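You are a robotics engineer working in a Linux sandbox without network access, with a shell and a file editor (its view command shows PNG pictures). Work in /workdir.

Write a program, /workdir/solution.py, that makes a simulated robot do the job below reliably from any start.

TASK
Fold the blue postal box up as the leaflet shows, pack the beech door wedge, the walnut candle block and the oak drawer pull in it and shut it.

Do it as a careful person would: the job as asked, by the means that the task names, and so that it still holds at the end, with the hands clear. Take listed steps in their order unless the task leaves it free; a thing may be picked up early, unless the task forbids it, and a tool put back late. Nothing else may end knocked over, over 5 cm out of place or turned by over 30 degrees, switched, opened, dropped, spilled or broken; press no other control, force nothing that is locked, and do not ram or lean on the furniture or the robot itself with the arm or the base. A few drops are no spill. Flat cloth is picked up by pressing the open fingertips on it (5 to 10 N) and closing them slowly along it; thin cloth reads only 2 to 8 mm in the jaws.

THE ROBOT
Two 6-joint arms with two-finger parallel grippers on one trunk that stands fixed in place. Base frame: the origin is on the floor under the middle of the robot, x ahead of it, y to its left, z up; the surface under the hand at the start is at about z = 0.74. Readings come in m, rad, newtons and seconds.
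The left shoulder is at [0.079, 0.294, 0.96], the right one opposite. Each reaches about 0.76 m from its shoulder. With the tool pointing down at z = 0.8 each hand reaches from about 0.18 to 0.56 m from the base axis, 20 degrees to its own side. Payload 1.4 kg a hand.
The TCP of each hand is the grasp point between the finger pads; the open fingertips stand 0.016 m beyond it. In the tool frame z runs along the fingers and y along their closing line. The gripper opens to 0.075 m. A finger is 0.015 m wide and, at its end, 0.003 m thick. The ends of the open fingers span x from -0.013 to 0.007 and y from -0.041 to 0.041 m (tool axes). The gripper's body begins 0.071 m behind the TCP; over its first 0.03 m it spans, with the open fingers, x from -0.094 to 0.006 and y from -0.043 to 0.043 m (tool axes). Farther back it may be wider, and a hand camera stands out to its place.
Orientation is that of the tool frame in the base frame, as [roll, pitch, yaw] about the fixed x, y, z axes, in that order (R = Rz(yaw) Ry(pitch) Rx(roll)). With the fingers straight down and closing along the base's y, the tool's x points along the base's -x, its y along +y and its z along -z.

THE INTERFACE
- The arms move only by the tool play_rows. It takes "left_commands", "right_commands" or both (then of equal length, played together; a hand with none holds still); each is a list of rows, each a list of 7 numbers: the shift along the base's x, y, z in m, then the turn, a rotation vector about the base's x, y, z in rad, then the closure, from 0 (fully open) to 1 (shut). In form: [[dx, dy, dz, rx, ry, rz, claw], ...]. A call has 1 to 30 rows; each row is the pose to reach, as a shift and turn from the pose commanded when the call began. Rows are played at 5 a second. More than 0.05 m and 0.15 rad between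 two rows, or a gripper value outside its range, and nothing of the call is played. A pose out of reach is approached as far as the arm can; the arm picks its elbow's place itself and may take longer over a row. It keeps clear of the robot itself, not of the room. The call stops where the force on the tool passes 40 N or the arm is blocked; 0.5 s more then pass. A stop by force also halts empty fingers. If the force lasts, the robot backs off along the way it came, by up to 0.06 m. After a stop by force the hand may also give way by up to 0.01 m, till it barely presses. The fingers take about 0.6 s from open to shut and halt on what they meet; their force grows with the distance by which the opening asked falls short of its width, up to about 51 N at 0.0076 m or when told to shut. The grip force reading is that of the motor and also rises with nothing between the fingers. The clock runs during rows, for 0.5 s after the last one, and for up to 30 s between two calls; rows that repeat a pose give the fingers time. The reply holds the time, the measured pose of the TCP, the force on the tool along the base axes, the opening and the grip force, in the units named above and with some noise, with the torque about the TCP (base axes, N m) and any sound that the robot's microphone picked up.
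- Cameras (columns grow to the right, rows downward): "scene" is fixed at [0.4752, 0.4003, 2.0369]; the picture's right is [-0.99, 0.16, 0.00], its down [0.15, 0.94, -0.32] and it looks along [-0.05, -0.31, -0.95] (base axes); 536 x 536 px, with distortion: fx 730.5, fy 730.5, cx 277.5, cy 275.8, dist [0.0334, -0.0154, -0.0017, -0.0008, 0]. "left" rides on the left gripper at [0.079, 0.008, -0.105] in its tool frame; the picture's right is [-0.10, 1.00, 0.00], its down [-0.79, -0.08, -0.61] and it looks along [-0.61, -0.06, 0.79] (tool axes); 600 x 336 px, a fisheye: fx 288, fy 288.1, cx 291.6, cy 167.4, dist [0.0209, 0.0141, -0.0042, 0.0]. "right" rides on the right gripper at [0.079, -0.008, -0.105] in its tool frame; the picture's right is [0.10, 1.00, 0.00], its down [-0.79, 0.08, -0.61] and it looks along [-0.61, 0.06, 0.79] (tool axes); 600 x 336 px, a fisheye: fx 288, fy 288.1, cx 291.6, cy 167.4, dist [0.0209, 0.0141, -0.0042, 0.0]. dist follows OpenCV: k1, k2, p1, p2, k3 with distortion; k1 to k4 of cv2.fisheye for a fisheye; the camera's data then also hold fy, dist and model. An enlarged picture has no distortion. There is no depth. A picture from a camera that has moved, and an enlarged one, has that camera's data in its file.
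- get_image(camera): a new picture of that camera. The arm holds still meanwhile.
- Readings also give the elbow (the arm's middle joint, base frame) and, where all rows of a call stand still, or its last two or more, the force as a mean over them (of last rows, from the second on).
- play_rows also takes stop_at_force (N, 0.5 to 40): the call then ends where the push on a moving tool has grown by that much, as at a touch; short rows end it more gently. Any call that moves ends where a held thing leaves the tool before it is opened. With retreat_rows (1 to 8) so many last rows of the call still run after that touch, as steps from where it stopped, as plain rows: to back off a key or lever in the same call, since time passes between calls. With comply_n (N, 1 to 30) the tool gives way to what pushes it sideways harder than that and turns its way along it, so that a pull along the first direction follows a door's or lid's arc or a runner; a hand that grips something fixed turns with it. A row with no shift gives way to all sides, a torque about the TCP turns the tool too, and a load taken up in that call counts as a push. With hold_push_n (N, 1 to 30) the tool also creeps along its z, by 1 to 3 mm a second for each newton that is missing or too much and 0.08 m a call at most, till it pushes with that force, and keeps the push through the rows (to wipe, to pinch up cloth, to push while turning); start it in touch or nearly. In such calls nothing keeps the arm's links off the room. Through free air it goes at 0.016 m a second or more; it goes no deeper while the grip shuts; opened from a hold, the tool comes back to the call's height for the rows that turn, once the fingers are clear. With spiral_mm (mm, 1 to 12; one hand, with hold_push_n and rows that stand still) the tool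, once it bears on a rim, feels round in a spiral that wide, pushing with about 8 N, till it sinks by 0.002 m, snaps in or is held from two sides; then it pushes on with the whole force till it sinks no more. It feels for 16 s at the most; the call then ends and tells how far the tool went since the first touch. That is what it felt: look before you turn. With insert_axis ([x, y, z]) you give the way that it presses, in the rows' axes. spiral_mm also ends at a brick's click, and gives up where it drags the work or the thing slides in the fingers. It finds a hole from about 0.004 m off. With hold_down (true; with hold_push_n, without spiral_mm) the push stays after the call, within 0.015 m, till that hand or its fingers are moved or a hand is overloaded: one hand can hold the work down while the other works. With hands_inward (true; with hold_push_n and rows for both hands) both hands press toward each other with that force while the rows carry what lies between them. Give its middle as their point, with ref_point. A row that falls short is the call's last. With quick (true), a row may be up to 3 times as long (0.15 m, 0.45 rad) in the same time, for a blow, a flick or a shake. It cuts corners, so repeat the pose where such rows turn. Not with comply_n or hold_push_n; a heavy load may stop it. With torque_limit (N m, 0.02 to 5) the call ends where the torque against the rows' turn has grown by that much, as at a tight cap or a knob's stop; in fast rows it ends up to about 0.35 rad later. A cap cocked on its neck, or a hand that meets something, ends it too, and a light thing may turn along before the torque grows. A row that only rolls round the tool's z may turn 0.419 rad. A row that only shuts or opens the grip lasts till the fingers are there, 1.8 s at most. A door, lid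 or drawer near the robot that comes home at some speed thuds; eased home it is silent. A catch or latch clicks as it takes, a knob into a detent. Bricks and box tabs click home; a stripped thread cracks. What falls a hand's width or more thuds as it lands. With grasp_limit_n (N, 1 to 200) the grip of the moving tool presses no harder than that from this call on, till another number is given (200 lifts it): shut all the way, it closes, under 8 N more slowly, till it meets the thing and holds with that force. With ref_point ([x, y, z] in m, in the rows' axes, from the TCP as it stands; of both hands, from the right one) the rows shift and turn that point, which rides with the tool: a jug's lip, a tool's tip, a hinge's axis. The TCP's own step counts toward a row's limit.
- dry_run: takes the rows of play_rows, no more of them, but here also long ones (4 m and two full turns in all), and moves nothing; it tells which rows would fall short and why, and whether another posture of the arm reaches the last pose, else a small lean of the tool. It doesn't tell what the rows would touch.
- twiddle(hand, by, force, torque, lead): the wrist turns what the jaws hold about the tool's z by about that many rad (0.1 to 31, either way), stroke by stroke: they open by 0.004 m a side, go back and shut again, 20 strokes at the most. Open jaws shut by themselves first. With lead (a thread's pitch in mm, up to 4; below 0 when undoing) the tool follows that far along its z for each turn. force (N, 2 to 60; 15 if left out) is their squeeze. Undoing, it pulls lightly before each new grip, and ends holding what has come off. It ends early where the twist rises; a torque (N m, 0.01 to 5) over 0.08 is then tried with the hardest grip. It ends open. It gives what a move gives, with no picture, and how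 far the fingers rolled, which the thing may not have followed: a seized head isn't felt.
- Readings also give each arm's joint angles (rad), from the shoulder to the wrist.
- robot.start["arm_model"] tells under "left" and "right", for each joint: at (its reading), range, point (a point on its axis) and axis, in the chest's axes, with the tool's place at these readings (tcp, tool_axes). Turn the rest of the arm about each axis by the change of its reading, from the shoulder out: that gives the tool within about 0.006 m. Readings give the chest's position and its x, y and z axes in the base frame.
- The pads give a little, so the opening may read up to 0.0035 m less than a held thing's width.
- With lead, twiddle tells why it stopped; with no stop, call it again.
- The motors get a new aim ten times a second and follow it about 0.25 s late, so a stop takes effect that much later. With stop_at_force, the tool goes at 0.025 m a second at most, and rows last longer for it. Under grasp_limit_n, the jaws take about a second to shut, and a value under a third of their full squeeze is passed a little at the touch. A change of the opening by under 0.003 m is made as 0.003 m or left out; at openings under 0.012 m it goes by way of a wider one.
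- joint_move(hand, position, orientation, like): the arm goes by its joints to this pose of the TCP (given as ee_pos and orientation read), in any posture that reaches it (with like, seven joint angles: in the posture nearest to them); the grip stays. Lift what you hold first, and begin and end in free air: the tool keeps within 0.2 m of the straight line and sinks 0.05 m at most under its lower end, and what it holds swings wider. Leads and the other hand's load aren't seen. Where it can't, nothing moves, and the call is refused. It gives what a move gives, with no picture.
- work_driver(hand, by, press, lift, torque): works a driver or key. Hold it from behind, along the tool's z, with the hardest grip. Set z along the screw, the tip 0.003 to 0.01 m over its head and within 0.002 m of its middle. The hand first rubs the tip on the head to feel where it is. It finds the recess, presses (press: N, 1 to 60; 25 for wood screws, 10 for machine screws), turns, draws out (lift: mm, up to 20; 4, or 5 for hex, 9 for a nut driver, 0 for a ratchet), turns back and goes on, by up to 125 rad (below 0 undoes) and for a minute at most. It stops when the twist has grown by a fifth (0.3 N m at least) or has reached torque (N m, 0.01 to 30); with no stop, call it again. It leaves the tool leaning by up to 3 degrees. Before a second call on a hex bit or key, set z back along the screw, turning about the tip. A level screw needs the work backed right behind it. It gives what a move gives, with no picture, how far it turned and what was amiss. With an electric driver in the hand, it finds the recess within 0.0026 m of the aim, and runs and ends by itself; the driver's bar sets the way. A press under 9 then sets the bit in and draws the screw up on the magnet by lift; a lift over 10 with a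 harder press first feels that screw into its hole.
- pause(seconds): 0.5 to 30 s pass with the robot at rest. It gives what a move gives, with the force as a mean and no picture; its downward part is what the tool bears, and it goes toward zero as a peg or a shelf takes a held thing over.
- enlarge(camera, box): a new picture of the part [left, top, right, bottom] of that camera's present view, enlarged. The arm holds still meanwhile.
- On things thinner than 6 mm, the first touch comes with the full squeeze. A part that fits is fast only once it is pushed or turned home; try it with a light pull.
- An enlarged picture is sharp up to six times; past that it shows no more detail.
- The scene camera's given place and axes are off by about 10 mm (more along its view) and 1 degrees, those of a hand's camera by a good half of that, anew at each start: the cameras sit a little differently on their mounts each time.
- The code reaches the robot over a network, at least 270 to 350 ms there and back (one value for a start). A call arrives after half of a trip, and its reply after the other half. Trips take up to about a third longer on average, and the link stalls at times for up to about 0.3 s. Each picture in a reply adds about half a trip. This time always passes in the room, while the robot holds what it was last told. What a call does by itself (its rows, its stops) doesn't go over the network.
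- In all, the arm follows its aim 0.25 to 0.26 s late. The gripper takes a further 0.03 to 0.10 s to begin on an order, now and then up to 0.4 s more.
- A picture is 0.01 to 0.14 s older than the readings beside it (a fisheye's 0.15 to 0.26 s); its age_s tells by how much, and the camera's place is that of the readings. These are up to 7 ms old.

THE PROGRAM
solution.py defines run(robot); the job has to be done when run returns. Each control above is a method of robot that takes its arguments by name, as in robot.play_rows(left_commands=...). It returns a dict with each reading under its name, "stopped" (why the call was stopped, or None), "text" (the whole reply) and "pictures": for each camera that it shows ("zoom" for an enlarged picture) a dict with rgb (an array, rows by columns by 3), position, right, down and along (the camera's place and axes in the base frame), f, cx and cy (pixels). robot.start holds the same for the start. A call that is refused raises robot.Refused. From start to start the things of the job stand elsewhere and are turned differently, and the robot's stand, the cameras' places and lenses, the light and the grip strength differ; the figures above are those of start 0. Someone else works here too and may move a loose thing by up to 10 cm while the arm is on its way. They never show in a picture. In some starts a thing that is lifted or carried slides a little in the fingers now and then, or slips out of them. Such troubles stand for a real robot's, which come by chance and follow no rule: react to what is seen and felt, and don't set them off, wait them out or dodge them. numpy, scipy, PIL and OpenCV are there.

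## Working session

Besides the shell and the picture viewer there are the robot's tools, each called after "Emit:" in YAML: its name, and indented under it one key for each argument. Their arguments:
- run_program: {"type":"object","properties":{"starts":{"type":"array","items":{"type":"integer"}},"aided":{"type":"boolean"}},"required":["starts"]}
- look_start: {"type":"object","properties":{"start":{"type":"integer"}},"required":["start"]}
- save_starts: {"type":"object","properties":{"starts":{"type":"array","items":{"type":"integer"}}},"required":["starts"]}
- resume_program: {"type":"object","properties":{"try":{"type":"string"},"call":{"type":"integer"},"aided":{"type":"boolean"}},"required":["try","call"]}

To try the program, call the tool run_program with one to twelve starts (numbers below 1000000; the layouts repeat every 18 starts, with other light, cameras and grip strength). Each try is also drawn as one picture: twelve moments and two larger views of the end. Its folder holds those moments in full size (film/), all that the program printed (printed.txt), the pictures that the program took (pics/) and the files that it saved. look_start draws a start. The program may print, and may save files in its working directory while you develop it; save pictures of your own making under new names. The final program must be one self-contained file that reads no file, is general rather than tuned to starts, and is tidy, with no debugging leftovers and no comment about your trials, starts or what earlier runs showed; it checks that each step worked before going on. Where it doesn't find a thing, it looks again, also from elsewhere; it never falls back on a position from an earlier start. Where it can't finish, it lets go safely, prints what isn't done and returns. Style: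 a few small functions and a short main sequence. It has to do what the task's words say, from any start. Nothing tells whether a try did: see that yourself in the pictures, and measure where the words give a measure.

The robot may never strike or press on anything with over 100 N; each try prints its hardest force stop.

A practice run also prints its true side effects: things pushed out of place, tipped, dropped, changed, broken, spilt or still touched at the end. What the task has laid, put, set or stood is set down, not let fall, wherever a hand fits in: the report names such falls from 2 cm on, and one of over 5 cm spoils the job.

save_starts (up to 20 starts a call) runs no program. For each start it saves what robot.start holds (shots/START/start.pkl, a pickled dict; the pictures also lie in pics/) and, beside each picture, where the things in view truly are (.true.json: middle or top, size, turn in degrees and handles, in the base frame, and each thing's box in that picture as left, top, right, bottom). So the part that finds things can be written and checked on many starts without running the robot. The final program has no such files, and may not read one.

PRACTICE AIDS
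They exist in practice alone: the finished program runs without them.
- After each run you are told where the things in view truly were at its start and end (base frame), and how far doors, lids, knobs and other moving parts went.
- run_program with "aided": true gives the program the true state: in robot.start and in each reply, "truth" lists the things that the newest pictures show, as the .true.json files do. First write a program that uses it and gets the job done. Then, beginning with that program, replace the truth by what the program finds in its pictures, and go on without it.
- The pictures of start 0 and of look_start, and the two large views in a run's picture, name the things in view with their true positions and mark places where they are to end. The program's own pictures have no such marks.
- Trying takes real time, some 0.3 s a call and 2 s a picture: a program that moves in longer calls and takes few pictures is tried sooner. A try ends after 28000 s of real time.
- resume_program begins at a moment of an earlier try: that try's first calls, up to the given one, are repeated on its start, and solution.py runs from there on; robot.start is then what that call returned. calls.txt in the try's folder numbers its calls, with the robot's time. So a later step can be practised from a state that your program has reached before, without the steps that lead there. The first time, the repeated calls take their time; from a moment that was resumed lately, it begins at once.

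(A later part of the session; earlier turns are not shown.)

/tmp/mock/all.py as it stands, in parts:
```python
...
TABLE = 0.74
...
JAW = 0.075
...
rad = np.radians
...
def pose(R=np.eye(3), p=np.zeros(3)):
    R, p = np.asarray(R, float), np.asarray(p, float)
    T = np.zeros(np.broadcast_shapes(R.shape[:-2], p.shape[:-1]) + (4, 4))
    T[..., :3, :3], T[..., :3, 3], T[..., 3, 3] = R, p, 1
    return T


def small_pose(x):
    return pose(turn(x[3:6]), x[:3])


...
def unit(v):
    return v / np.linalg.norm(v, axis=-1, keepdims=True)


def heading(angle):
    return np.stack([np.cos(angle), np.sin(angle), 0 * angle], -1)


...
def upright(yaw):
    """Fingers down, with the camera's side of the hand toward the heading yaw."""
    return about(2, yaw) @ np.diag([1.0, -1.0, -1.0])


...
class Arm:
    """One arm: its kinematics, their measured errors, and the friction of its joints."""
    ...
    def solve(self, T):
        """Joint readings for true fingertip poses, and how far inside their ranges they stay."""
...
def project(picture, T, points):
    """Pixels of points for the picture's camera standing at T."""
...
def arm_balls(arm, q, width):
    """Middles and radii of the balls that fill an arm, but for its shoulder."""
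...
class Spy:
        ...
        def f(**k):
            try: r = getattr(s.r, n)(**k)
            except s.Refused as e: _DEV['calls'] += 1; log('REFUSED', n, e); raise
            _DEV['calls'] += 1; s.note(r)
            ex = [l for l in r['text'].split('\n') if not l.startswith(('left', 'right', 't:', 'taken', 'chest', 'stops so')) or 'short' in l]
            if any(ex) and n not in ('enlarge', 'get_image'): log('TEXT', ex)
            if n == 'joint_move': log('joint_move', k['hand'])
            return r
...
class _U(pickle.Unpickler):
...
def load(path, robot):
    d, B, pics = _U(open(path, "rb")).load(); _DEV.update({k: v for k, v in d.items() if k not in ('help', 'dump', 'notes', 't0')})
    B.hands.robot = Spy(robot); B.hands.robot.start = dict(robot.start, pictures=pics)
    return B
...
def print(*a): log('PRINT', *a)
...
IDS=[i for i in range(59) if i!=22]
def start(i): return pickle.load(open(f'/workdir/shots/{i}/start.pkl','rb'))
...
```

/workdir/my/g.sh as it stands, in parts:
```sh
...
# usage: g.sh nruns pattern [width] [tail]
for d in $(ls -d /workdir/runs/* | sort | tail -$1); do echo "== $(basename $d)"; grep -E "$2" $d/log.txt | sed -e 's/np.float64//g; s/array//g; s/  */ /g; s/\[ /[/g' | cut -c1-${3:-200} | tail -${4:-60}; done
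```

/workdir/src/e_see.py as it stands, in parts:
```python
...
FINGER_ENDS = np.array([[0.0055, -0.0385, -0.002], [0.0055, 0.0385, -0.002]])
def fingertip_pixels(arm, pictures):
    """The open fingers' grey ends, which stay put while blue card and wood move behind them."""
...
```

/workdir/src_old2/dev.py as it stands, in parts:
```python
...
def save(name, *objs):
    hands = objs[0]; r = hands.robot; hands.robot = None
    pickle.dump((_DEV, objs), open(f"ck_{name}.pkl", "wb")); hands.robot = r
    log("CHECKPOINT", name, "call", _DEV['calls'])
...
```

```bash
cd /workdir; cat src/e_see.py; cat my/off.py | head -90
```

```text
# ---------------------------------------------------------------- finding things on the table

TABLE_MIDDLE, TABLE_SPAN = np.array([0.52, 0, 0]), np.array([0.42, 0.66, np.pi])


def grid(span, step):
    return np.stack(np.meshgrid(*[d * np.arange(-round(s / d), round(s / d) + 1) for s, d in zip(span, step)]), -1).reshape(-1, 3)


def search(score, places, step, rounds=4, keep=6):
    """The place (x, y, yaw) with the best score, sought on ever finer grids round the best of some places."""
    for k in range(1, rounds + 2):
        scores = np.concatenate([score(flat_pose(*part.T)) for part in np.array_split(places, len(places) // 4000 + 1)])
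        best = places[np.argsort(-scores)[:keep]]
        places = np.unique((best[:, None] + grid(np.ones(3), np.ones(3)) * step / 2 ** k).reshape(-1, 3).round(5), axis=0)
    return flat_pose(*best[0]), scores.max()


def place_of(T):
    return np.r_[T[:2, 3], azimuth(T[:3, 0])]


def find_box(views, box, middle=TABLE_MIDDLE, span=TABLE_SPAN):
    """Where a box folded like this one covers the most blue and the least wood."""
    flat = np.stack(np.meshgrid(np.arange(-0.13, 0.14, 0.026), np.arange(-0.18, 0.33, 0.025), 0), -1).reshape(-1, 3)
    points = np.vstack([apply(inv(box.T) @ T, flat[(flat[:, :2] @ sides[:, :2].T < sides[:, 2]).all(1)])
                        for T, sides in zip(box.frames(), BOUNDS)])

    def score(T):
        return sum(np.nansum(view.read(view.card, apply(T, points)), -1) for view in views) / len(points)
    step = np.array([0.03, 0.03, rad(12)])
    T, share = search(score, middle + grid(span, step), step)
    return Box(T, box.angles) if share > 0.2 else None


LEAFLET_FACE = pose(about(0, -rad(30)))
DRAWINGS = np.array([[x, 0, z] for z in (0.14, 0.225) for x in (-0.152, -0.051, 0.051, 0.152)] + [[-0.101, 0, 0.05], [0.101, 0, 0.05]])


def find_leaflet(view):
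    """The block that the leaflet's stand fills, if it is found by the bluish drawings on its face."""
    drawings = apply(LEAFLET_FACE, DRAWINGS)
    paper = apply(LEAFLET_FACE, DRAWINGS[:, None] + [[-0.04, 0, 0.038], [0.04, 0, 0.038], [-0.048, 0, -0.035], [0.048, 0, -0.035]])
    hue = blurred(view.hue, 0.008 / view.grain(flat_pose(*TABLE_MIDDLE)[:3, 3]))

    def score(T):
        around = view.read(hue, apply(T, paper.reshape(-1, 3))).reshape(len(T), -1, 4)
        stands_out = view.read(hue, apply(T, drawings)) - np.sort(around, -1)[..., 2]
        return np.nansum(stands_out.clip(-0.05, [0.12] * 8 + [0.4] * 2), -1)
    step = np.array([0.025, 0.025, rad(8)])
    places = TABLE_MIDDLE + grid(TABLE_SPAN + [0.06, 0.1, 0], step) + 0.15 * X
    facing = ((view.T[:3, 3] - flat_pose(*places.T)[:, :3, 3]) * (flat_pose(*places.T) @ LEAFLET_FACE)[:, :3, 1]).sum(1) < 0
    T, match = search(score, places[facing], step, keep=20)
    log("leaflet", place_of(T), match)
    return [(T @ LEAFLET_FACE, np.array([-0.215, 0, 0]), np.array([0.215, 0.17, 0.305]))] if match > 0.5 else []


SIZES = {"beech": (0.1, 0.032, 0.028), "walnut": (0.054, 0.054, 0.028), "oak": (0.1, 0.022, 0.028)}
CUBE = np.array([[x, y, z] for x in (-0.5, 0.5) for y in (-0.5, 0.5) for z in (0, 1)])
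CUBE_EDGES = np.array([(a, a + d) for a in range(8) for d in (1, 2, 4) if not a & d])


def item_corners(name):
    corners = CUBE * SIZES[name]
    if name == "beech":
        corners[[5, 7], 2] = 0.005
    if name == "oak":
        corners[::2, 2] = 0.013
    return corners


def item_match(view, name, T):
    """How well an item's outline at poses T parts its colour from the ground: 1 at the best."""
    corners = apply(T, item_corners(name))
    a, b = corners[:, CUBE_EDGES[:, 0]], corners[:, CUBE_EDGES[:, 1]]
    across = np.cross(a - view.T[:3, 3], b - view.T[:3, 3])
    sides = across @ np.swapaxes(corners - view.T[:3, 3], 1, 2)
    outward = (sides.max(-1) < 1e-9) * 1.0 - (sides.min(-1) > -1e-9)
    length = np.linalg.norm(across, axis=-1) * np.abs(outward)
    order = np.argsort(-length)[:, :7, None]
    a, b, across = (np.take_along_axis(v, order, 1)[:, :, None] for v in (a, b, unit(across) * outward[..., None]))
    points = a + (b - a) * np.linspace(0.12, 0.88, 5)[:, None]
    across = across * np.maximum(1.3 * view.grain(points), 0.0015)[..., None]
    image = view.brown if name == "walnut" else view.yellow
    inner, outer = view.read(image, points - across), view.read(image, points + across).clip(0)
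    step = np.tanh(4 * (inner - outer) / (np.abs(inner) + outer + 0.03))
    length = np.take_along_axis(length, order[..., 0], 1)
    return (np.nan_to_num(step).mean(-1) * length).sum(-1) / length.sum(-1)


def fit_item(views, name, middle, span, taken=()):
    """The pose within a span of some place, and off the blocks taken, at which an item matches the views best, and its match in each."""
    step = np.array([0.006, 0.006, rad(12)])
    places = middle + grid(np.minimum(span, [1, 1, np.pi / {"beech": 1, "oak": 2, "walnut": 4}[name]]), step)
    places = places[gaps((flat_pose(*places.T)[:, :3, 3], 0), taken) > 0.008]
    T, _ = search(lambda T: sum(item_match(view, name, T) for view in views), places, step, 3, 20)
    return T, [item_match(view, name, T[None])[0] for view in views]


def like_wood(name, lighter, redder, yellower):
    """How like an item's wood a colour is that differs so much from the bench round it, in logarithms."""
    if name == "walnut":
        return ramp(lighter, -0.25, -0.5) * ramp(redder, 0, 0.08)
    if name == "oak":
        return ramp(lighter, -0.9, -0.5) * ramp(yellower, 0.2, 0.35)
    return ramp(lighter, 0.08, 0.25) * ramp(yellower - 0.4 * redder, 0, 0.06) * ramp(yellower + 0.5 * redder, 0.42, 0.3)


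def from_above(view, height):
    """Points of a level plane over the table, their lightness, redness and yellowness, and which have the bench's colour."""
    x, y = np.meshgrid(*[np.arange(m - s, m + s, 0.004) for m, s in zip(TABLE_MIDDLE[:2], TABLE_SPAN + 0.06)])
    top = np.stack([x, y, TABLE + height + 0 * x], -1)
    r, g, b = (np.log(np.nan_to_num(view.read(colour, top)) + 2) for colour in view.colours)
    bench = (np.abs(r - g - 0.18) < 0.12) & (np.abs(g - b - 0.21) < 0.13) & (np.abs(r - 2 * g + b + 0.02) < 0.1)
    return top, np.stack([g, r - g, g - b], -1), np.float32(bench & (g > np.median(np.r_[g[bench], 5]) - 0.45))


def hull(points):
    return cv2.convexHull(np.float32(points[:, :2]))[:, 0].astype(float)


def inside(polygon, points):
    """How far points lie inside a convex polygon."""
    inward = unit(np.roll(polygon, -1, 0) - polygon)[:, ::-1] * [-1, 1]
    return (points[..., :2] @ inward.T - (polygon * inward).sum(1)).min(-1)


def find_table(view, known):
    """The outline of the table round some points that are known to be on it."""
    top, _, bench = from_above(view, 0)
    within = inside(hull(known), top)
    broad = (blurred(bench, 2.5) > 0.85) & (within > -0.13)
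    labels = cv2.connectedComponents(np.uint8(broad | (within > 0)))[1]
    return cv2.approxPolyDP(np.float32(hull(top[labels == labels.flat[within.argmax()]])), 0.004, True)[:, 0].astype(float)


def spot_item(view, name):
    """The pose of an item on the bench, or None."""
    top, tones, bench = from_above(view, 0.02)
    share = blurred(bench, 12)
    ground = blurred(tones * bench[..., None], 12) / (share[..., None] + 1e-6)
    alike = like_wood(name, *cv2.split(tones - ground)) * (tones[..., 1] + tones[..., 2] > 0.2)
    likely = (blurred(alike, 3) - 1.6 * blurred(alike, 14)) * ramp(share, 0.15, 0.45)
    found = []
    for _ in range(3):
        spot, strength = top[np.unravel_index(likely.argmax(), likely.shape)], likely.max()
        likely[np.linalg.norm(top - spot, axis=-1) < 0.07] = 0
        T, (match,) = fit_item([view], name, spot * [1, 1, 0], [0.024, 0.024, np.pi])
        found.append((strength * match, T))
    log("item", name, np.round([f[0] for f in found], 2))
    score, T = max(found, key=lambda f: f[0])
    return T if score > 0.1 else None


# ---------------------------------------------------------------- following the box

def outline(view, box, names):
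    """Points of these panels' edges where a view should show blue card end: their places, the way out, their panels."""
    frames = box.frames()
    eye = apply(inv(frames), view.T[None, :3, 3])[:, 0]
    face = CARD * (eye[:, 2] > CARD / 2)
    picked = np.isin(OWNERS, [NAMES.index(name) for name in names])
    edges, owners = EDGES[picked], OWNERS[picked]
    T = frames[owners]
    points = apply(T, np.c_[edges[:, :2], face[owners]][:, None])[:, 0]
    outward = (T[:, :3, :3] @ edges[:, 3:6, None])[..., 0]
    across = view.across(points, np.cross(T[:, :3, 2], outward), outward)
    grain, sight = view.grain(points), view.T[:3, 3] - points

    def card_behind(aside):
        """How far behind each point the line of sight a little beside it first meets card."""
        rays = apply(inv(frames), points + aside * grain[:, None] * across) - eye[:, None]
        share = (face - eye[:, 2])[:, None] / (rays[..., 2] + 1e-12)
        met = (((eye[:, None] + share[..., None] * rays)[..., :2] @ np.swapaxes(BOUNDS[..., :2], 1, 2)) < BOUNDS[:, None, :, 2]).all(-1)
        return (np.where(met & (share > 0), share, np.inf).min(0) - 1) * np.linalg.norm(sight, axis=1)
    inner, outer = card_behind(-2.5), card_behind(2.5)
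    strip = edges[:, 6] * CARD * (outward * unit(sight)).sum(1) / grain
    clear = (inner > -0.008) & np.isfinite(inner) & (np.isinf(outer) | (outer > 0.008) & (strip > 2))
    clear &= np.isfinite(view.read(view.hue, points))
    return points[clear], across[clear] * grain[clear, None], owners[clear]


def blue_ends(view, points, across, reach):
    """How many pixels beyond each point the blue ends; nan where it doesn't within reach."""
    steps = np.arange(-reach - 3, reach + 3.01, 0.5)
    pixels = project(view.picture, view.T, points[:, None] + across[:, None] * steps[:, None])
    blue, hue = sample(view.blue, pixels), sample(view.hue, pixels)
    before, fall, after = (blue[:, k:k - 12] - blue[:, k + 4:k - 8] for k in (3, 4, 5))
    ends = (hue[:, 1:-11] > 0.14) & (np.minimum(hue[:, 9:-3], hue[:, 11:-1]) < -0.02) & (fall > 6) & (fall >= before) & (fall > after)
    offsets = np.where(ends, steps[6:-6] + 0.25 * (before - after) / np.minimum(before - 2 * fall + after, -1e-6), np.inf)
    nearest = offsets[np.arange(len(points)), np.abs(offsets).argmin(1)]
    return np.where(np.isfinite(nearest), nearest, np.nan)


def fit_box(views, box, spread, reaches, names=NAMES):
    """Moves the box (x, y, yaw), its creases and the cameras, each by about its spread, till edges and pictures agree.

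    Gives the box, the views, the covariance of all these figures, and each edge point's panel and misfit."""
    spread = np.r_[spread, np.repeat([view.doubt for view in views], 3)]
    x, seen, now = np.zeros(len(spread)), [copy(view) for view in views], box
    for reach in reaches:
        creases = np.array([now.T @ now.crease(name) for name in NAMES[1:]])
        rows, offsets, panels = [], [], []
        for k, view in enumerate(seen):
            points, across, owners = outline(view, now, names)
            pull, cameras = across / (across ** 2).sum(1, keepdims=True), np.zeros((len(points), len(views), 6))
            cameras[:, k] = -np.c_[pull, np.cross(points - view.T[:3, 3], pull)]
            folds = -(np.cross(points[:, None] - creases[:, :3, 3], pull[:, None]) * creases[:, :3, 1]).sum(-1) * MOVES[owners]
            rows.append(np.c_[pull[:, :2], np.cross(points - now.T[:3, 3], pull)[:, 2], folds, cameras.reshape(-1, 6 * len(views))])
            offsets.append(blue_ends(view, points, across, reach))
            panels.append(owners)
        rows, offsets = np.vstack(rows), np.concatenate(offsets)
        misfit = offsets
        for _ in range(5):
            weights = np.nan_to_num(1 / (1 + (4 * misfit / reach) ** 2)) / max(1, reach / 3) ** 2
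            doubt = inv((rows.T * weights) @ rows + np.diag(spread ** -2.0))
            change = doubt @ ((rows.T * weights) @ np.nan_to_num(offsets) - x / spread ** 2)
            misfit = offsets - rows @ change
        x += change
        now = Box(flat_pose(*place_of(box.T) + x[:3]), {name: box.angles[name] + by for name, by in zip(NAMES[1:], x[3:])})
        for view, first, by in zip(seen, views, x[2 + len(NAMES):].reshape(-1, 6)):
            view.T = pose(turn(by[3:]) @ first.T[:3, :3], first.T[:3, 3] + by[:3])
    return now, seen, doubt, np.concatenate(panels), misfit


def sight_blank(view, blank):
    """The true pose of a camera that sees the flat blank, and the root of its certainty; None if nothing fits."""
    rough = find_box([view], blank, place_of(blank.T), [0.06, 0.06, rad(12)])
    if rough is None:
        return None
    _, (seen,), doubt, _, misfit = fit_box([view], rough, np.full(2 + len(NAMES), 1e-6), (24, 16, 10, 6, 4, 3, 2))
    log("sight", len(misfit), (np.abs(misfit) < 1).sum(), np.nanmedian(np.abs(misfit)))
    if (np.abs(misfit) < 1).sum() < 50 or np.nanmedian(np.abs(misfit)) > 0.4:
        return None
    axes = np.kron(np.eye(2), seen.T[:3, :3])
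    doubt = axes.T @ doubt[-6:, -6:] @ axes * 0.5 + np.diag(np.repeat([0.0005, 0.002], 3) ** 2)
    return blank.T @ inv(rough.T) @ seen.T, np.linalg.cholesky(inv(doubt)).T


def edge_match(views, box, names):
    """How many points of these panels' edges the views bear out, less some for those they speak against."""
    total = 0
    for view in views:
        points, across, _ = outline(view, box, names)
        inner, outer = (view.read(view.card, points + side * across) for side in (-4, 3))
        off = blue_ends(view, points, across, 3)
        total += np.where(np.isnan(off), -0.4 * ((inner < -0.5) | (outer > 0.5)), 1 - (off / 4) ** 2).sum()
    return total


def track(views, box, guesses):
    """The box as the views show it, and the share of its edges that fit; guesses tell at what other angles it may be."""
    unsure = {name for guess in guesses for name in guess}
    moving = {name for crease in unsure for name in family(crease)}
    spread = np.r_[0.015, 0.015, 0.08, [rad(4 if abs(box.angles[name]) > 0.08 or name in unsure else 0.7) for name in NAMES[1:]]]
    now, seen = fit_box(views, box, np.r_[spread[:3], spread[3:] / 3], (24, 14, 8, 5), set(NAMES) - moving)[:2]
    now = now.folded(max(guesses, default={}, key=lambda guess: edge_match(seen, now.folded(guess), moving)
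                         - 2 * sum(abs(guess[name] - box.angles[name]) for name in guess)))
    now, _, _, _, misfit = fit_box(views, now, spread, (8, 5, 3, 2))
    return now, (np.abs(misfit) < 1.5).sum() / (len(misfit) + 30)


# ---------------------------------------------------------------- measuring the arms

FINGER_ENDS = np.array([[0.0055, -0.0385, -0.002], [0.0055, 0.0385, -0.002]])


def fingertip_pixels(arm, pictures):
    """The open fingers' grey ends, which stay put while blue card and wood move behind them."""
    colour = np.percentile([np.abs(p["rgb"][..., 2] - p["rgb"][..., 0].astype(float)) for p in pictures], 70, axis=0)
    ends = []
    for x, y in project(pictures[0], arm.mount, FINGER_ENDS).astype(int):
        patch = cv2.resize(colour[y - 30:y + 40, x - 35:x + 35], None, fx=4, fy=4, interpolation=cv2.INTER_CUBIC)
        _, labels, stats, _ = cv2.connectedComponentsWithStats(np.uint8(patch < np.percentile(patch, 60) / 2))
        rows, columns = np.nonzero(labels == 1 + stats[1:, 4].argmax())
        top = rows < rows.min() + 6
        ends.append([x - 35 + (columns[top].mean() + 0.5) / 4 - 0.5, y - 30 + rows.min() / 4 - 0.5])
    return np.array(ends)


def fit_arms(tours, blank):
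    """The blank's pose and the arms' errors with which all their views of it agree, and the mean misfit."""
    def misfit(x):
        seen_from = inv(flat_pose(*x[:3]))
        out = [x[3:], (x[:3] - blank) / [0.04, 0.04, 0.05]]
        for (arm, (sights, picture, pixels)), error in zip(tours.items(), x[3:].reshape(-1, 5, 6) * ARM_SPREAD):
            q, way, seen, root = (np.array(column) for column in zip(*sights))
            mount = arm.mount @ small_pose(error[2])
            off = inv(seen) @ seen_from @ arm.tip(q, way, error) @ mount
            out.append((root @ np.c_[off[:, :3, 3], turn_of(off[:, :3, :3])][..., None]).ravel())
            out.append((project(picture, mount, FINGER_ENDS) - pixels).ravel() / 0.4)
        return np.concatenate(out)
    fit = least_squares(misfit, np.r_[blank, np.zeros(30 * len(tours))], loss="soft_l1", f_scale=2.5, max_nfev=25,
                        x_scale=np.r_[0.01, 0.01, 0.02, np.ones(30 * len(tours))])
    log("fit", fit.cost, len(fit.fun), fit.x[:3], np.abs(fit.fun).max())
    return flat_pose(*fit.x[:3]), fit.x[3:].reshape(-1, 5, 6) * ARM_SPREAD, fit.cost / len(fit.fun)
"""offline: exec the sources, then a snippet"""
import os,sys,numpy as np
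os.makedirs('/tmp/mock',exist_ok=True); os.chdir('/tmp/mock')
import glob
src=''.join(open(f).read() for f in sorted(glob.glob('/workdir/src/[a-z]_*.py')))+open('/workdir/src/dev.py').read()+open('/workdir/my/vv.py').read()+open('/workdir/my/mock.py').read()
open('/tmp/mock/all.py','w').write(src)
G={'__name__':'<run_path>'}; exec(compile(src,'/tmp/mock/all.py','exec'),G)
G['print']=print; G['log']=lambda *a:print(*[('%.3f'%x if isinstance(x,float) else x) for x in a]); G['publish']()
exec(compile(open('/workdir/'+sys.argv[1]).read() if len(sys.argv)>1 else sys.stdin.read(),'snip','exec'),G)
```

```bash
cd /workdir; for s in 1 7 12; do echo == $s; sed '/STEP 1/,$d' runs/055_start$s/log.txt | sed -e 's/np.float64//g; s/array//g; s/  */ /g; s/\[ /[/g' | cut -c1-170 | grep -v "route\|sight\| item "; done; ls runs/055_start1/pics | head -30 | tr '\n' ' '
```

```text
== 1
[0 0s] STEP 0 finding the things
[1 0s] leaflet [0.604 -0.266 -2.269] 1.432
[3 4s] leaflet [0.604 -0.266 -2.269] 1.431
[4 4s] spot beech [0.605 -0.043 -2.723] 0.556
[5 4s] spot walnut [0.48 0.086 0.445] 0.938
[6 4s] spot oak [0.52 0.242 1.23 ] 0.832
[40 82s] fit 203.102 155 [0.388 -0.151 1.737] 46.444
[41 82s] leaflet [0.632 -0.203 -2.26 ] 1.482
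[42 82s] spot beech [0.644 -0.005 -2.749] 0.702
[43 82s] spot walnut [0.513 0.116 0.419] 0.932
[44 82s] spot oak [0.551 0.266 1.204] 0.770
[45 82s] look share 0.70 moved 1 
[45 82s] G [-8.274 -7.038 -1.049] {'beech': ([2., 4., -0.]), 'walnut': ([1., 1., -180.]), 'oak': ([1., -0., -180.])}
[45 82s] CHECKPOINT 0 call 45 real 120 box=(380, -143, 101.0, 0)
== 7
[0 0s] STEP 0 finding the things
[1 0s] leaflet [0.617 -0.352 -1.614] 1.524
[3 5s] leaflet [0.617 -0.352 -1.614] 1.522
[4 5s] spot beech [0.629 -0.059 -0.367] 0.598
[5 5s] spot walnut [0.611 -0.116 0.759] 0.433
[6 5s] spot oak [0.329 0.074 -0.654] 0.582
[38 76s] fit 180.083 155 [0.401 -0.183 2.71 ] 21.071
[39 76s] leaflet [0.64 -0.33 -1.632] 1.528
[40 76s] spot beech [0.661 -0.034 -0.34 ] 0.624
[41 76s] spot walnut [0.615 -0.07 0.942] 0.346
[42 76s] spot oak [0.358 0.092 -0.654] 0.558
[43 76s] look share 0.78 moved 1 
[43 76s] G [2.556 1.725 -0.405] {'beech': ([-1., 1., -0.]), 'walnut': ([202., 15., 115.]), 'oak': ([2., -12., -14.])}
[43 76s] CHECKPOINT 0 call 43 real 120 box=(405, -182, 156.0, 0)
== 12
[0 0s] STEP 0 finding the things
[1 0s] leaflet [0.753 -0.322 -2.391] 1.464
[3 5s] leaflet [0.753 -0.322 -2.391] 1.464
[4 5s] spot beech [0.78 -0.156 0.157] 0.797
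[5 5s] spot walnut [0.713 -0.043 -0.471] 0.874
[6 5s] spot oak [0.56 0.051 1.545] 0.941
[38 79s] fit 245.439 155 [0.52 -0.242 2.844] 44.355
[38 79s] PRINT the views of the blank don't agree
[40 82s] leaflet [0.753 -0.322 -2.391] 1.462
[42 84s] leaflet [0.753 -0.322 -2.391] 1.463
[43 84s] spot beech [0.78 -0.156 0.157] 0.793
[44 84s] spot walnut [0.713 -0.044 -0.471] 0.884
[45 84s] spot oak [0.56 0.051 1.545] 0.940
[78 160s] fit 62.005 155 [0.517 -0.244 2.839] 6.460
[79 160s] leaflet [0.729 -0.316 -2.4 ] 1.468
[80 160s] spot beech [0.757 -0.15 0.157] 0.797
[81 160s] spot walnut [0.692 -0.037 -0.471] 0.885
[82 160s] spot oak [0.54 0.059 1.545] 0.945
[83 160s] look share 0.80 moved 0 
[83 160s] G [2.504 -2.772 0.016] {'beech': ([-0., -0., -0.]), 'walnut': ([1., 0., 90.]), 'oak': ([1., -0., -180.])}
[83 160s] CHECKPOINT 0 call 83 real 231 box=(518, -247, 163.0, 0)
000_left.json 000_left.png 000_right.json 000_right.png 000_scene.json 000_scene.png 001_scene.json 001_scene.png 003_scene.json 003_scene.png 004_zoom.json 004_zoom.png 005_zoom.json 005_zoom.png 006_zoom.json 006_zoom.png 007_zoom.json 007_zoom.png 011_left.json 011_left.png 013_left.json 013_left.png 016_left.json 016_left.png 018_left.json 018_left.png 021_left.json 021_left.png 023_left.json 023_left.png 
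```

```bash
cd /workdir; cat my/vv.py | head -60; python3 my/off.py <<'E'
import json,glob
from PIL import Image
rows=[]
for s in (0,1,7,12):
    d='/workdir/runs/055_start%d'%s
    _,B,pics=_U(open(d+'/ck_0.pkl','rb')).load()
    row=[]
    for arm in B.hands.arms:
        fs=[f for f in sorted(glob.glob(d+'/pics/*_%s.png'%arm.side)) if 0<int(f.split('/')[-1][:3])<41]
        P=[dict(pics[arm.side],rgb=np.array(Image.open(f).convert('RGB'))) for f in fs]
        ends=fingertip_pixels(arm,P); nominal=project(P[0],arm.mount,FINGER_ENDS)
        print(s,arm.side,len(P),(ends-nominal).round(1).tolist(), (project(P[0],arm.mount@small_pose(arm.error[2]),FINGER_ENDS)-ends).round(1).tolist())
        colour = np.percentile([np.abs(p["rgb"][..., 2] - p["rgb"][..., 0].astype(float)) for p in P], 70, axis=0)
        for (x,y),e in zip(nominal.astype(int),ends):
            a=cv2.resize(np.uint8(np.clip(colour[y-30:y+40,x-35:x+35]*3,0,255)),None,fx=2,fy=2)[...,None].repeat(3,2)
            cv2.circle(a,(int((e[0]-x+35.5)*2),int((e[1]-y+30.5)*2)),2,(255,0,0),-1)
            b=cv2.resize(P[2]['rgb'][y-30:y+40,x-35:x+35],None,fx=2,fy=2)
            row+= [a,b]
    rows.append(np.hstack(row))
Image.fromarray(np.vstack(rows)).save('/workdir/my/a.png')
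E
```

```text
import pickle,json,glob
IDS=[i for i in range(59) if i!=22]
def start(i): return pickle.load(open(f'/workdir/shots/{i}/start.pkl','rb'))
def truth(i):
    T={}
    for j in [i]+[k for k in IDS if k%18==i%18]:
      for c in ['left','right','scene']:
        for t in json.load(open(f'/workdir/shots/{j}/pics/000_{c}.true.json'))['things']: T.setdefault(t['name'],t)
    b=T['blue postal box']
    return np.r_[b['centre'][:2],rad(b['yaw'])],{n.split()[0]:np.r_[t['centre'][:2],rad(t['yaw'])] for n,t in T.items() if n.split()[0] in ('beech','walnut','oak')}
def show(ims,cols,name='a'):
    ims=list(ims)+[0*ims[0]]*(-len(ims)%cols)
    cv2.imwrite(f'/workdir/my/{name}.png',np.vstack([np.hstack(ims[r:r+cols]) for r in range(0,len(ims),cols)])[...,::-1])
def label(im,t): im=np.ascontiguousarray(im); cv2.putText(im,str(t),(4,16),0,.55,(255,255,0),2); return im
def dots(im,px,c=(255,0,0),s=1,r=1):
    for x,y in px:
        if abs(x)<5000 and abs(y)<5000: cv2.circle(im,(int(round((x+.5)*s-.5)),int(round((y+.5)*s-.5))),r,c,-1)
def scene_view(i):
    p=start(i)['pictures']['scene']; b,it=truth(i); v=View(p,camera_pose(p),(.02,.03))
    s=sight_blank(v,Box(flat_pose(*b)))
    if s: v.T=s[0]
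    return v if s else None
0 left 7 [[2.2, -1.6], [3.7, -1.5]] [[0.5, -0.2], [-1.1, 0.3]]
0 right 5 [[-15.9, 9.6], [-10.8, 11.6]] [[0.7, 0.7], [-0.8, 0.0]]
1 left 8 [[-3.5, -5.4], [5.3, -6.1]] [[0.6, 0.1], [-0.3, -0.1]]
1 right 4 [[-18.8, 6.9], [-11.8, 5.8]] [[1.0, 0.1], [-0.8, 0.1]]
7 left 7 [[2.1, 3.9], [1.1, 4.6]] [[1.1, 0.2], [-1.4, 0.4]]
7 right 5 [[-1.0, -18.2], [10.1, -18.3]] [[0.6, -0.0], [-0.5, -0.1]]
12 left 7 [[-0.4, 1.7], [-8.8, 3.2]] [[1.0, -0.0], [-1.4, 0.3]]
12 right 5 [[-6.7, 5.3], [0.3, 4.2]] [[1.9, 0.3], [-1.2, -0.1]]
```

View /workdir/my/a.png

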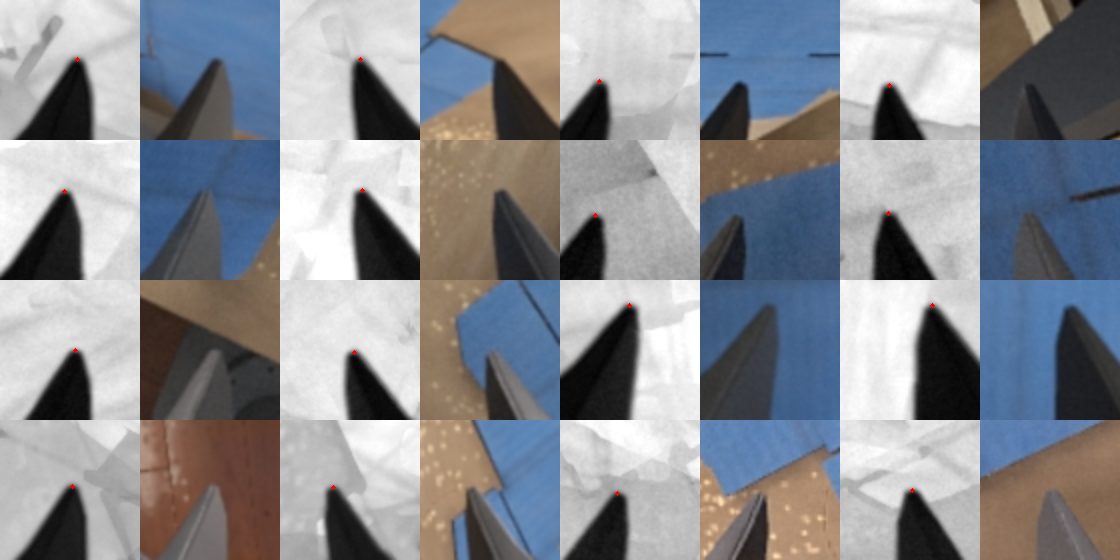

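```bash
cd /workdir; ls runs/055_start7/pics | grep png | sed -n '22,32p' | tr '\n' ' '; python3 - <<'E'
from PIL import Image
import glob
d='/workdir/runs/055_start7/pics/'
fs=sorted(glob.glob(d+'*.png'))
sc=[f for f in fs if 'scene' in f][-1]; z=[f for f in fs if 'zoom' in f and 39<int(f.split('/')[-1][:3])<45]
print(sc,z)
im=Image.new('RGB',(1200,800)); im.paste(Image.open(sc).resize((800,800)),(0,0))
for k,f in enumerate(z[:3]): im.paste(Image.open(f).resize((266,266)),(820,266*k))
im.save('/workdir/my/a.png')
E
```

```text
041_right.png 044_right.png 046_zoom.png 048_scene.png 049_zoom.png 050_zoom.png 051_zoom.png 052_zoom.png 055_right.png 056_zoom.png 061_right.png /workdir/runs/055_start7/pics/048_scene.png []
```

View /workdir/my/a.png

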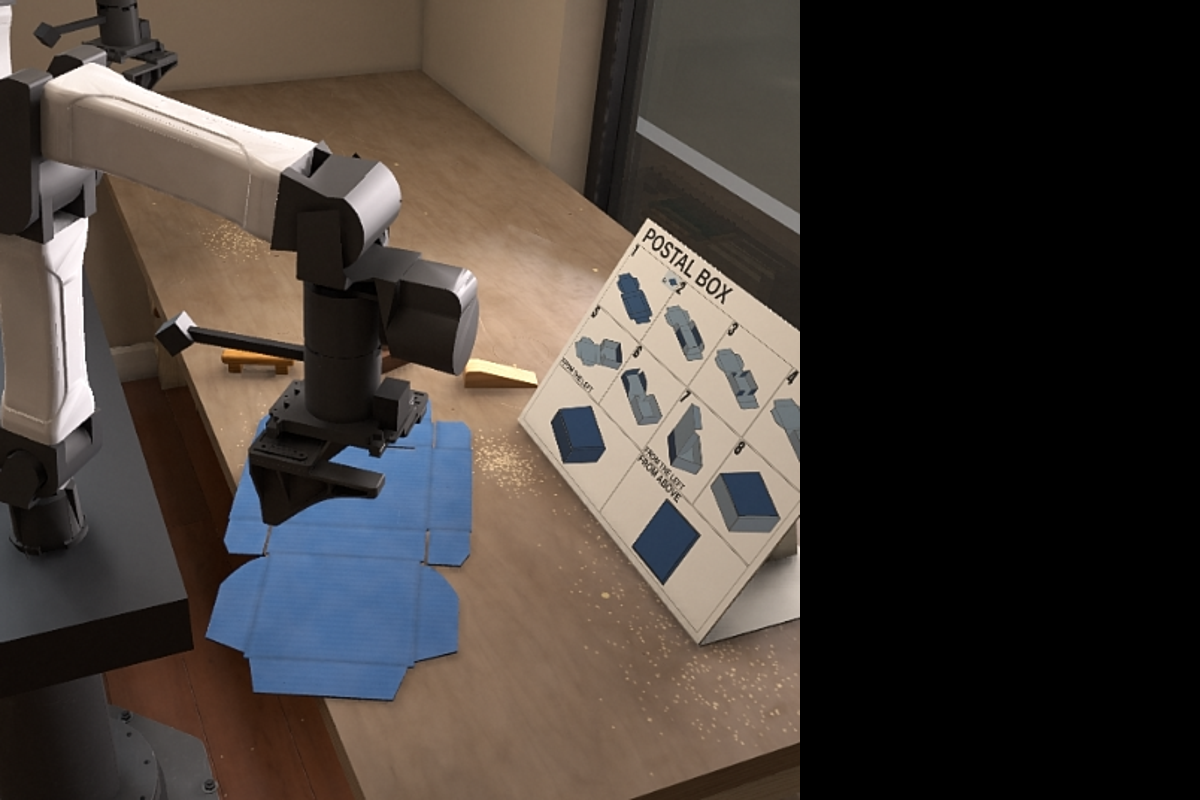

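```bash
cd /workdir; cat my/mock.py; python3 my/off.py <<'E'
for i in IDS[:58]:
    p=start(i)['pictures']['scene']; print(i, np.round(p['position'],2), p['rgb'].shape[:2], round(p['f']), end=' | ' if i%3!=2 else '\n')
E
```

```text
class MockRobot:
    Refused=KeyError
    def __init__(s,start={}): s.start=start; s.t=0; s.n=0; s.H=None
    def rep(s): s.n+=1; return dict(stopped=None,text='',pictures={'zoom':None,'left':None,'right':None,'scene':None},t=s.t)
    def play_rows(s,**k):
        r=s.rep()
        for a in s.H.arms:
            rows=k.get(a.side+'_commands')
            if rows is None: continue
            rows=np.array(rows); assert len(rows)<=30 and np.isfinite(rows).all()
            d=np.diff(np.vstack([np.zeros(7),rows]),axis=0); assert np.linalg.norm(d[:,:3],axis=1).max()<.05
            T=a.read(a.aim)@pose(p=[0,0,-.018]); T=pose(turn(rows[-1,3:6])@T[:3,:3],T[:3,3]+rows[-1,:3])@pose(p=[0,0,.018])
            r.update({a.side+'_joint angles':np.insert(a.goal+(a.error[3]+PLAY)*-a.way,2,0),a.side+'_grip_width':max(.075*(1-rows[-1,6]),.025*s.__dict__.get('holding',0)),a.side+'_force':[0,0,0]}); n=len(rows)
        s.t+=n*.2+.85; r['t']=s.t
        return r
    def pause(s,seconds): s.t+=seconds; return s.rep()
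    def __getattr__(s,n): return lambda **k:s.rep()
def mock_mode():
    def look(B,arm=None):
        a=B.box.angles; B.guesses=[]
        for n in a:
            if n[:4]=='wing' and a[n]>rad(80): a[n]=rad(98)
        if a['inner']>1: B.hands.clicks=2; a.update(ROLLED)
        if a['lid']>1: a.update(SHUT)
        return 0
    Bench.look=look; Bench.hand_view=lambda *a:None; Bench.scene_view=lambda *a:None; _DEV['notes']=False
    globals().update(refit=lambda B,name,*a:True, holds_item=lambda arm:True, keep=lambda *a:None)
def ck(run,name):
    R=MockRobot(); B=load(glob.glob('/workdir/runs/%03d_*'%run)[0]+'/ck_%s.pkl'%name,R); R.H=B.hands; return B
def mock_bench(i,park=True):
    s=start(i); R=MockRobot(s); B=Bench(R); R.H=B.hands; b,it=truth(i); B.margin=0
    v=scene_view(i) or View(s['pictures']['scene'],camera_pose(s['pictures']['scene']))
    B.box=Box(flat_pose(*b)); B.leaflet=find_leaflet(v); B.items={n:flat_pose(*p) for n,p in it.items()}
    feet = apply(B.leaflet[0][0] @ inv(LEAFLET_FACE), [[x, y, 0] for x in (-0.21, 0.21) for y in (0, 0.15)])
    known = np.vstack([apply(B.box.T, 0.8 * B.box.corners()), feet, *(apply(T, item_corners(name)) for name, T in B.items.items())])
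    B.table = find_table(v, known); B.v=v; B.known=hull(known)
    if park: B.stand_by()
    return B
def rehearse(B,first=1,last=8,verbose=False):
    out=[]; t0=time.time(); old=log
    def lg(*a):
        if verbose: old(*a)
        if a[0]=='STEP': out.append('|')
        if a[0]=='plan' and a[1]!=['floor']: out.append('%.0f'%(a[2]*1e3))
        if a[0]=='SLIDE from': out.append('S(%.0f,%.0f,%.0f)'%tuple(a[3]*[100,100,1]))
        if a[0]=='carry': out.append('%s%.0f'%(a[1][0],a[2]*1e3))
        if a[0]=='draw': out.append('D%.0f'%(a[3]*1e3))
        if a[0]=='route' and a[3]>.003: out.append('r%.0f'%(a[3]*1e3))
        if a[0]=='FAILED': out.append('FAILED')
    globals().update(log=lg, print=lambda *a: out.append('!'+str(a[0])[:20]))
    try: steps(B,first,last)
    finally: globals().update(log=old, print=_print)
    R=getattr(B.hands.robot,'r',B.hands.robot) if isinstance(B.hands.robot,Spy) else B.hands.robot
    return ' '.join(out)+' t=%.0f calls=%d cpu=%.0f'%(R.t,R.n,time.time()-t0)
0 [0.48 0.4  2.04] (536, 536) 730 | 1 [0.59 0.81 1.36] (536, 536) 720 | 2 [0.54 0.43 2.01] (536, 536) 730
3 [0.29 0.82 1.19] (536, 536) 540 | 4 [0.26 0.26 1.76] (536, 536) 575 | 5 [0.07 0.44 2.08] (536, 536) 699
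6 [0.61 0.68 1.38] (536, 536) 634 | 7 [ 0.08 -1.18  1.55] (536, 536) 730 | 8 [0.7  1.23 1.73] (536, 536) 730
9 [-0.01  0.11  2.05] (536, 536) 730 | 10 [0.27 0.17 1.83] (536, 536) 473 | 11 [0.2  0.52 2.09] (536, 536) 730
12 [0.61 0.12 1.77] (536, 536) 565 | 13 [0.3  0.19 1.87] (536, 536) 542 | 14 [0.36 0.09 1.86] (536, 536) 526
15 [0.41 0.21 1.82] (536, 536) 534 | 16 [0.4  0.12 1.84] (536, 536) 509 | 17 [0.12 0.08 1.72] (536, 536) 479
18 [0.   0.23 2.17] (536, 536) 730 | 19 [0.27 0.33 1.74] (536, 536) 500 | 20 [0.51 0.16 1.73] (536, 536) 496
21 [0.38 0.3  1.73] (536, 536) 524 | 23 [0.25 0.57 1.7 ] (536, 536) 558
24 [0.6  0.66 1.42] (536, 536) 631 | 25 [ 0.29 -0.91  1.39] (536, 536) 553 | 26 [0.25 0.36 2.13] (536, 536) 730
27 [-0.02  0.09  2.05] (536, 536) 730 | 28 [0.27 0.15 1.87] (536, 536) 519 | 29 [0.82 0.96 1.6 ] (536, 536) 730
30 [ 0.38 -0.02  1.89] (536, 536) 536 | 31 [0.86 0.57 1.35] (536, 536) 478 | 32 [0.5  0.46 1.69] (536, 536) 586
33 [0.38 0.21 1.83] (536, 536) 540 | 34 [0.57 0.17 1.76] (536, 536) 528 | 35 [0.34 0.23 1.85] (536, 536) 558
36 [0.8  0.54 1.37] (536, 536) 542 | 37 [0.21 0.43 2.14] (536, 536) 730 | 38 [0.4  0.09 1.75] (536, 536) 570
39 [0.4  0.36 1.76] (536, 536) 571 | 40 [0.23 0.1  1.75] (536, 536) 613 | 41 [0.11 0.32 1.74] (536, 536) 538
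42 [0.4  0.31 1.72] (536, 536) 477 | 43 [ 0.03 -0.46  2.04] (536, 536) 622 | 44 [0.15 0.31 2.06] (536, 536) 730
45 [ 0.27 -0.87  1.41] (536, 536) 536 | 46 [0.57 0.19 1.75] (536, 536) 571 | 47 [0.19 0.22 2.09] (536, 536) 648
48 [0.46 0.16 1.88] (536, 536) 556 | 49 [0.77 0.38 1.62] (536, 536) 498 | 50 [0.52 0.72 1.95] (536, 536) 730
51 [ 0.22 -0.05  1.81] (536, 536) 470 | 52 [0.57 0.18 1.75] (536, 536) 514 | 53 [ 0.26 -0.02  1.78] (536, 536) 489
54 [0.08 0.28 2.05] (536, 536) 730 | 55 [0.62 1.1  1.39] (536, 536) 730 | 56 [0.55 0.48 1.59] (536, 536) 586
57 [0.33 0.23 1.74] (536, 536) 531 | 58 [0.21 0.09 1.75] (536, 536) 519 | 
```

```bash
cd /workdir; python3 my/off.py <<'E'
P=np.array([[x,y,TABLE] for x in np.arange(.25,.75,.03) for y in np.arange(-.35,.36,.03)])
s=start(0); print(Arm(s,'left').range.round(2).tolist(), Arm(s,'right').range.round(2).tolist())
for i in IDS:
    s=start(i); c=np.array(s['pictures']['scene']['position']); out=[]
    for side in ('left','right'):
        a=Arm(s,side); sg=np.sign(a.foot[1]); row=[]
        for sw in (43,60,75,90):
            p=a.foot*[1,1,0]+.26*heading(sg*rad(sw))+.98*Z
            q=a.solve(pose(upright(np.pi+sg*rad(sw)),p))[0]; m,r=arm_balls(a,q,JAW)
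            d=unit(P-c); v=m-c; dist=np.linalg.norm(v[None]-(d@v.T)[...,None]*d[:,None],axis=-1)
            row.append(int(100*(dist<r+.01).any(1).mean()))
        out.append(row)
    if max(max(out[0]),max(out[1]))>3: print(i,c.round(2),out)
E
```

```text
[[-2.58, 3.02], [-1.54, 2.06], [0.03, 3.05], [-1.54, 1.54], [0.03, 3.11], [-2.06, 2.06]] [[-2.58, 3.02], [-1.54, 2.06], [0.03, 3.05], [-1.54, 1.54], [0.03, 3.11], [-2.06, 2.06]]
3 [0.29 0.82 1.19] [[28, 4, 0, 0], [0, 0, 0, 0]]
7 [ 0.08 -1.18  1.55] [[0, 0, 0, 0], [50, 39, 14, 0]]
25 [ 0.29 -0.91  1.39] [[0, 0, 0, 0], [40, 4, 0, 0]]
45 [ 0.27 -0.87  1.41] [[0, 0, 0, 0], [46, 7, 0, 0]]
```

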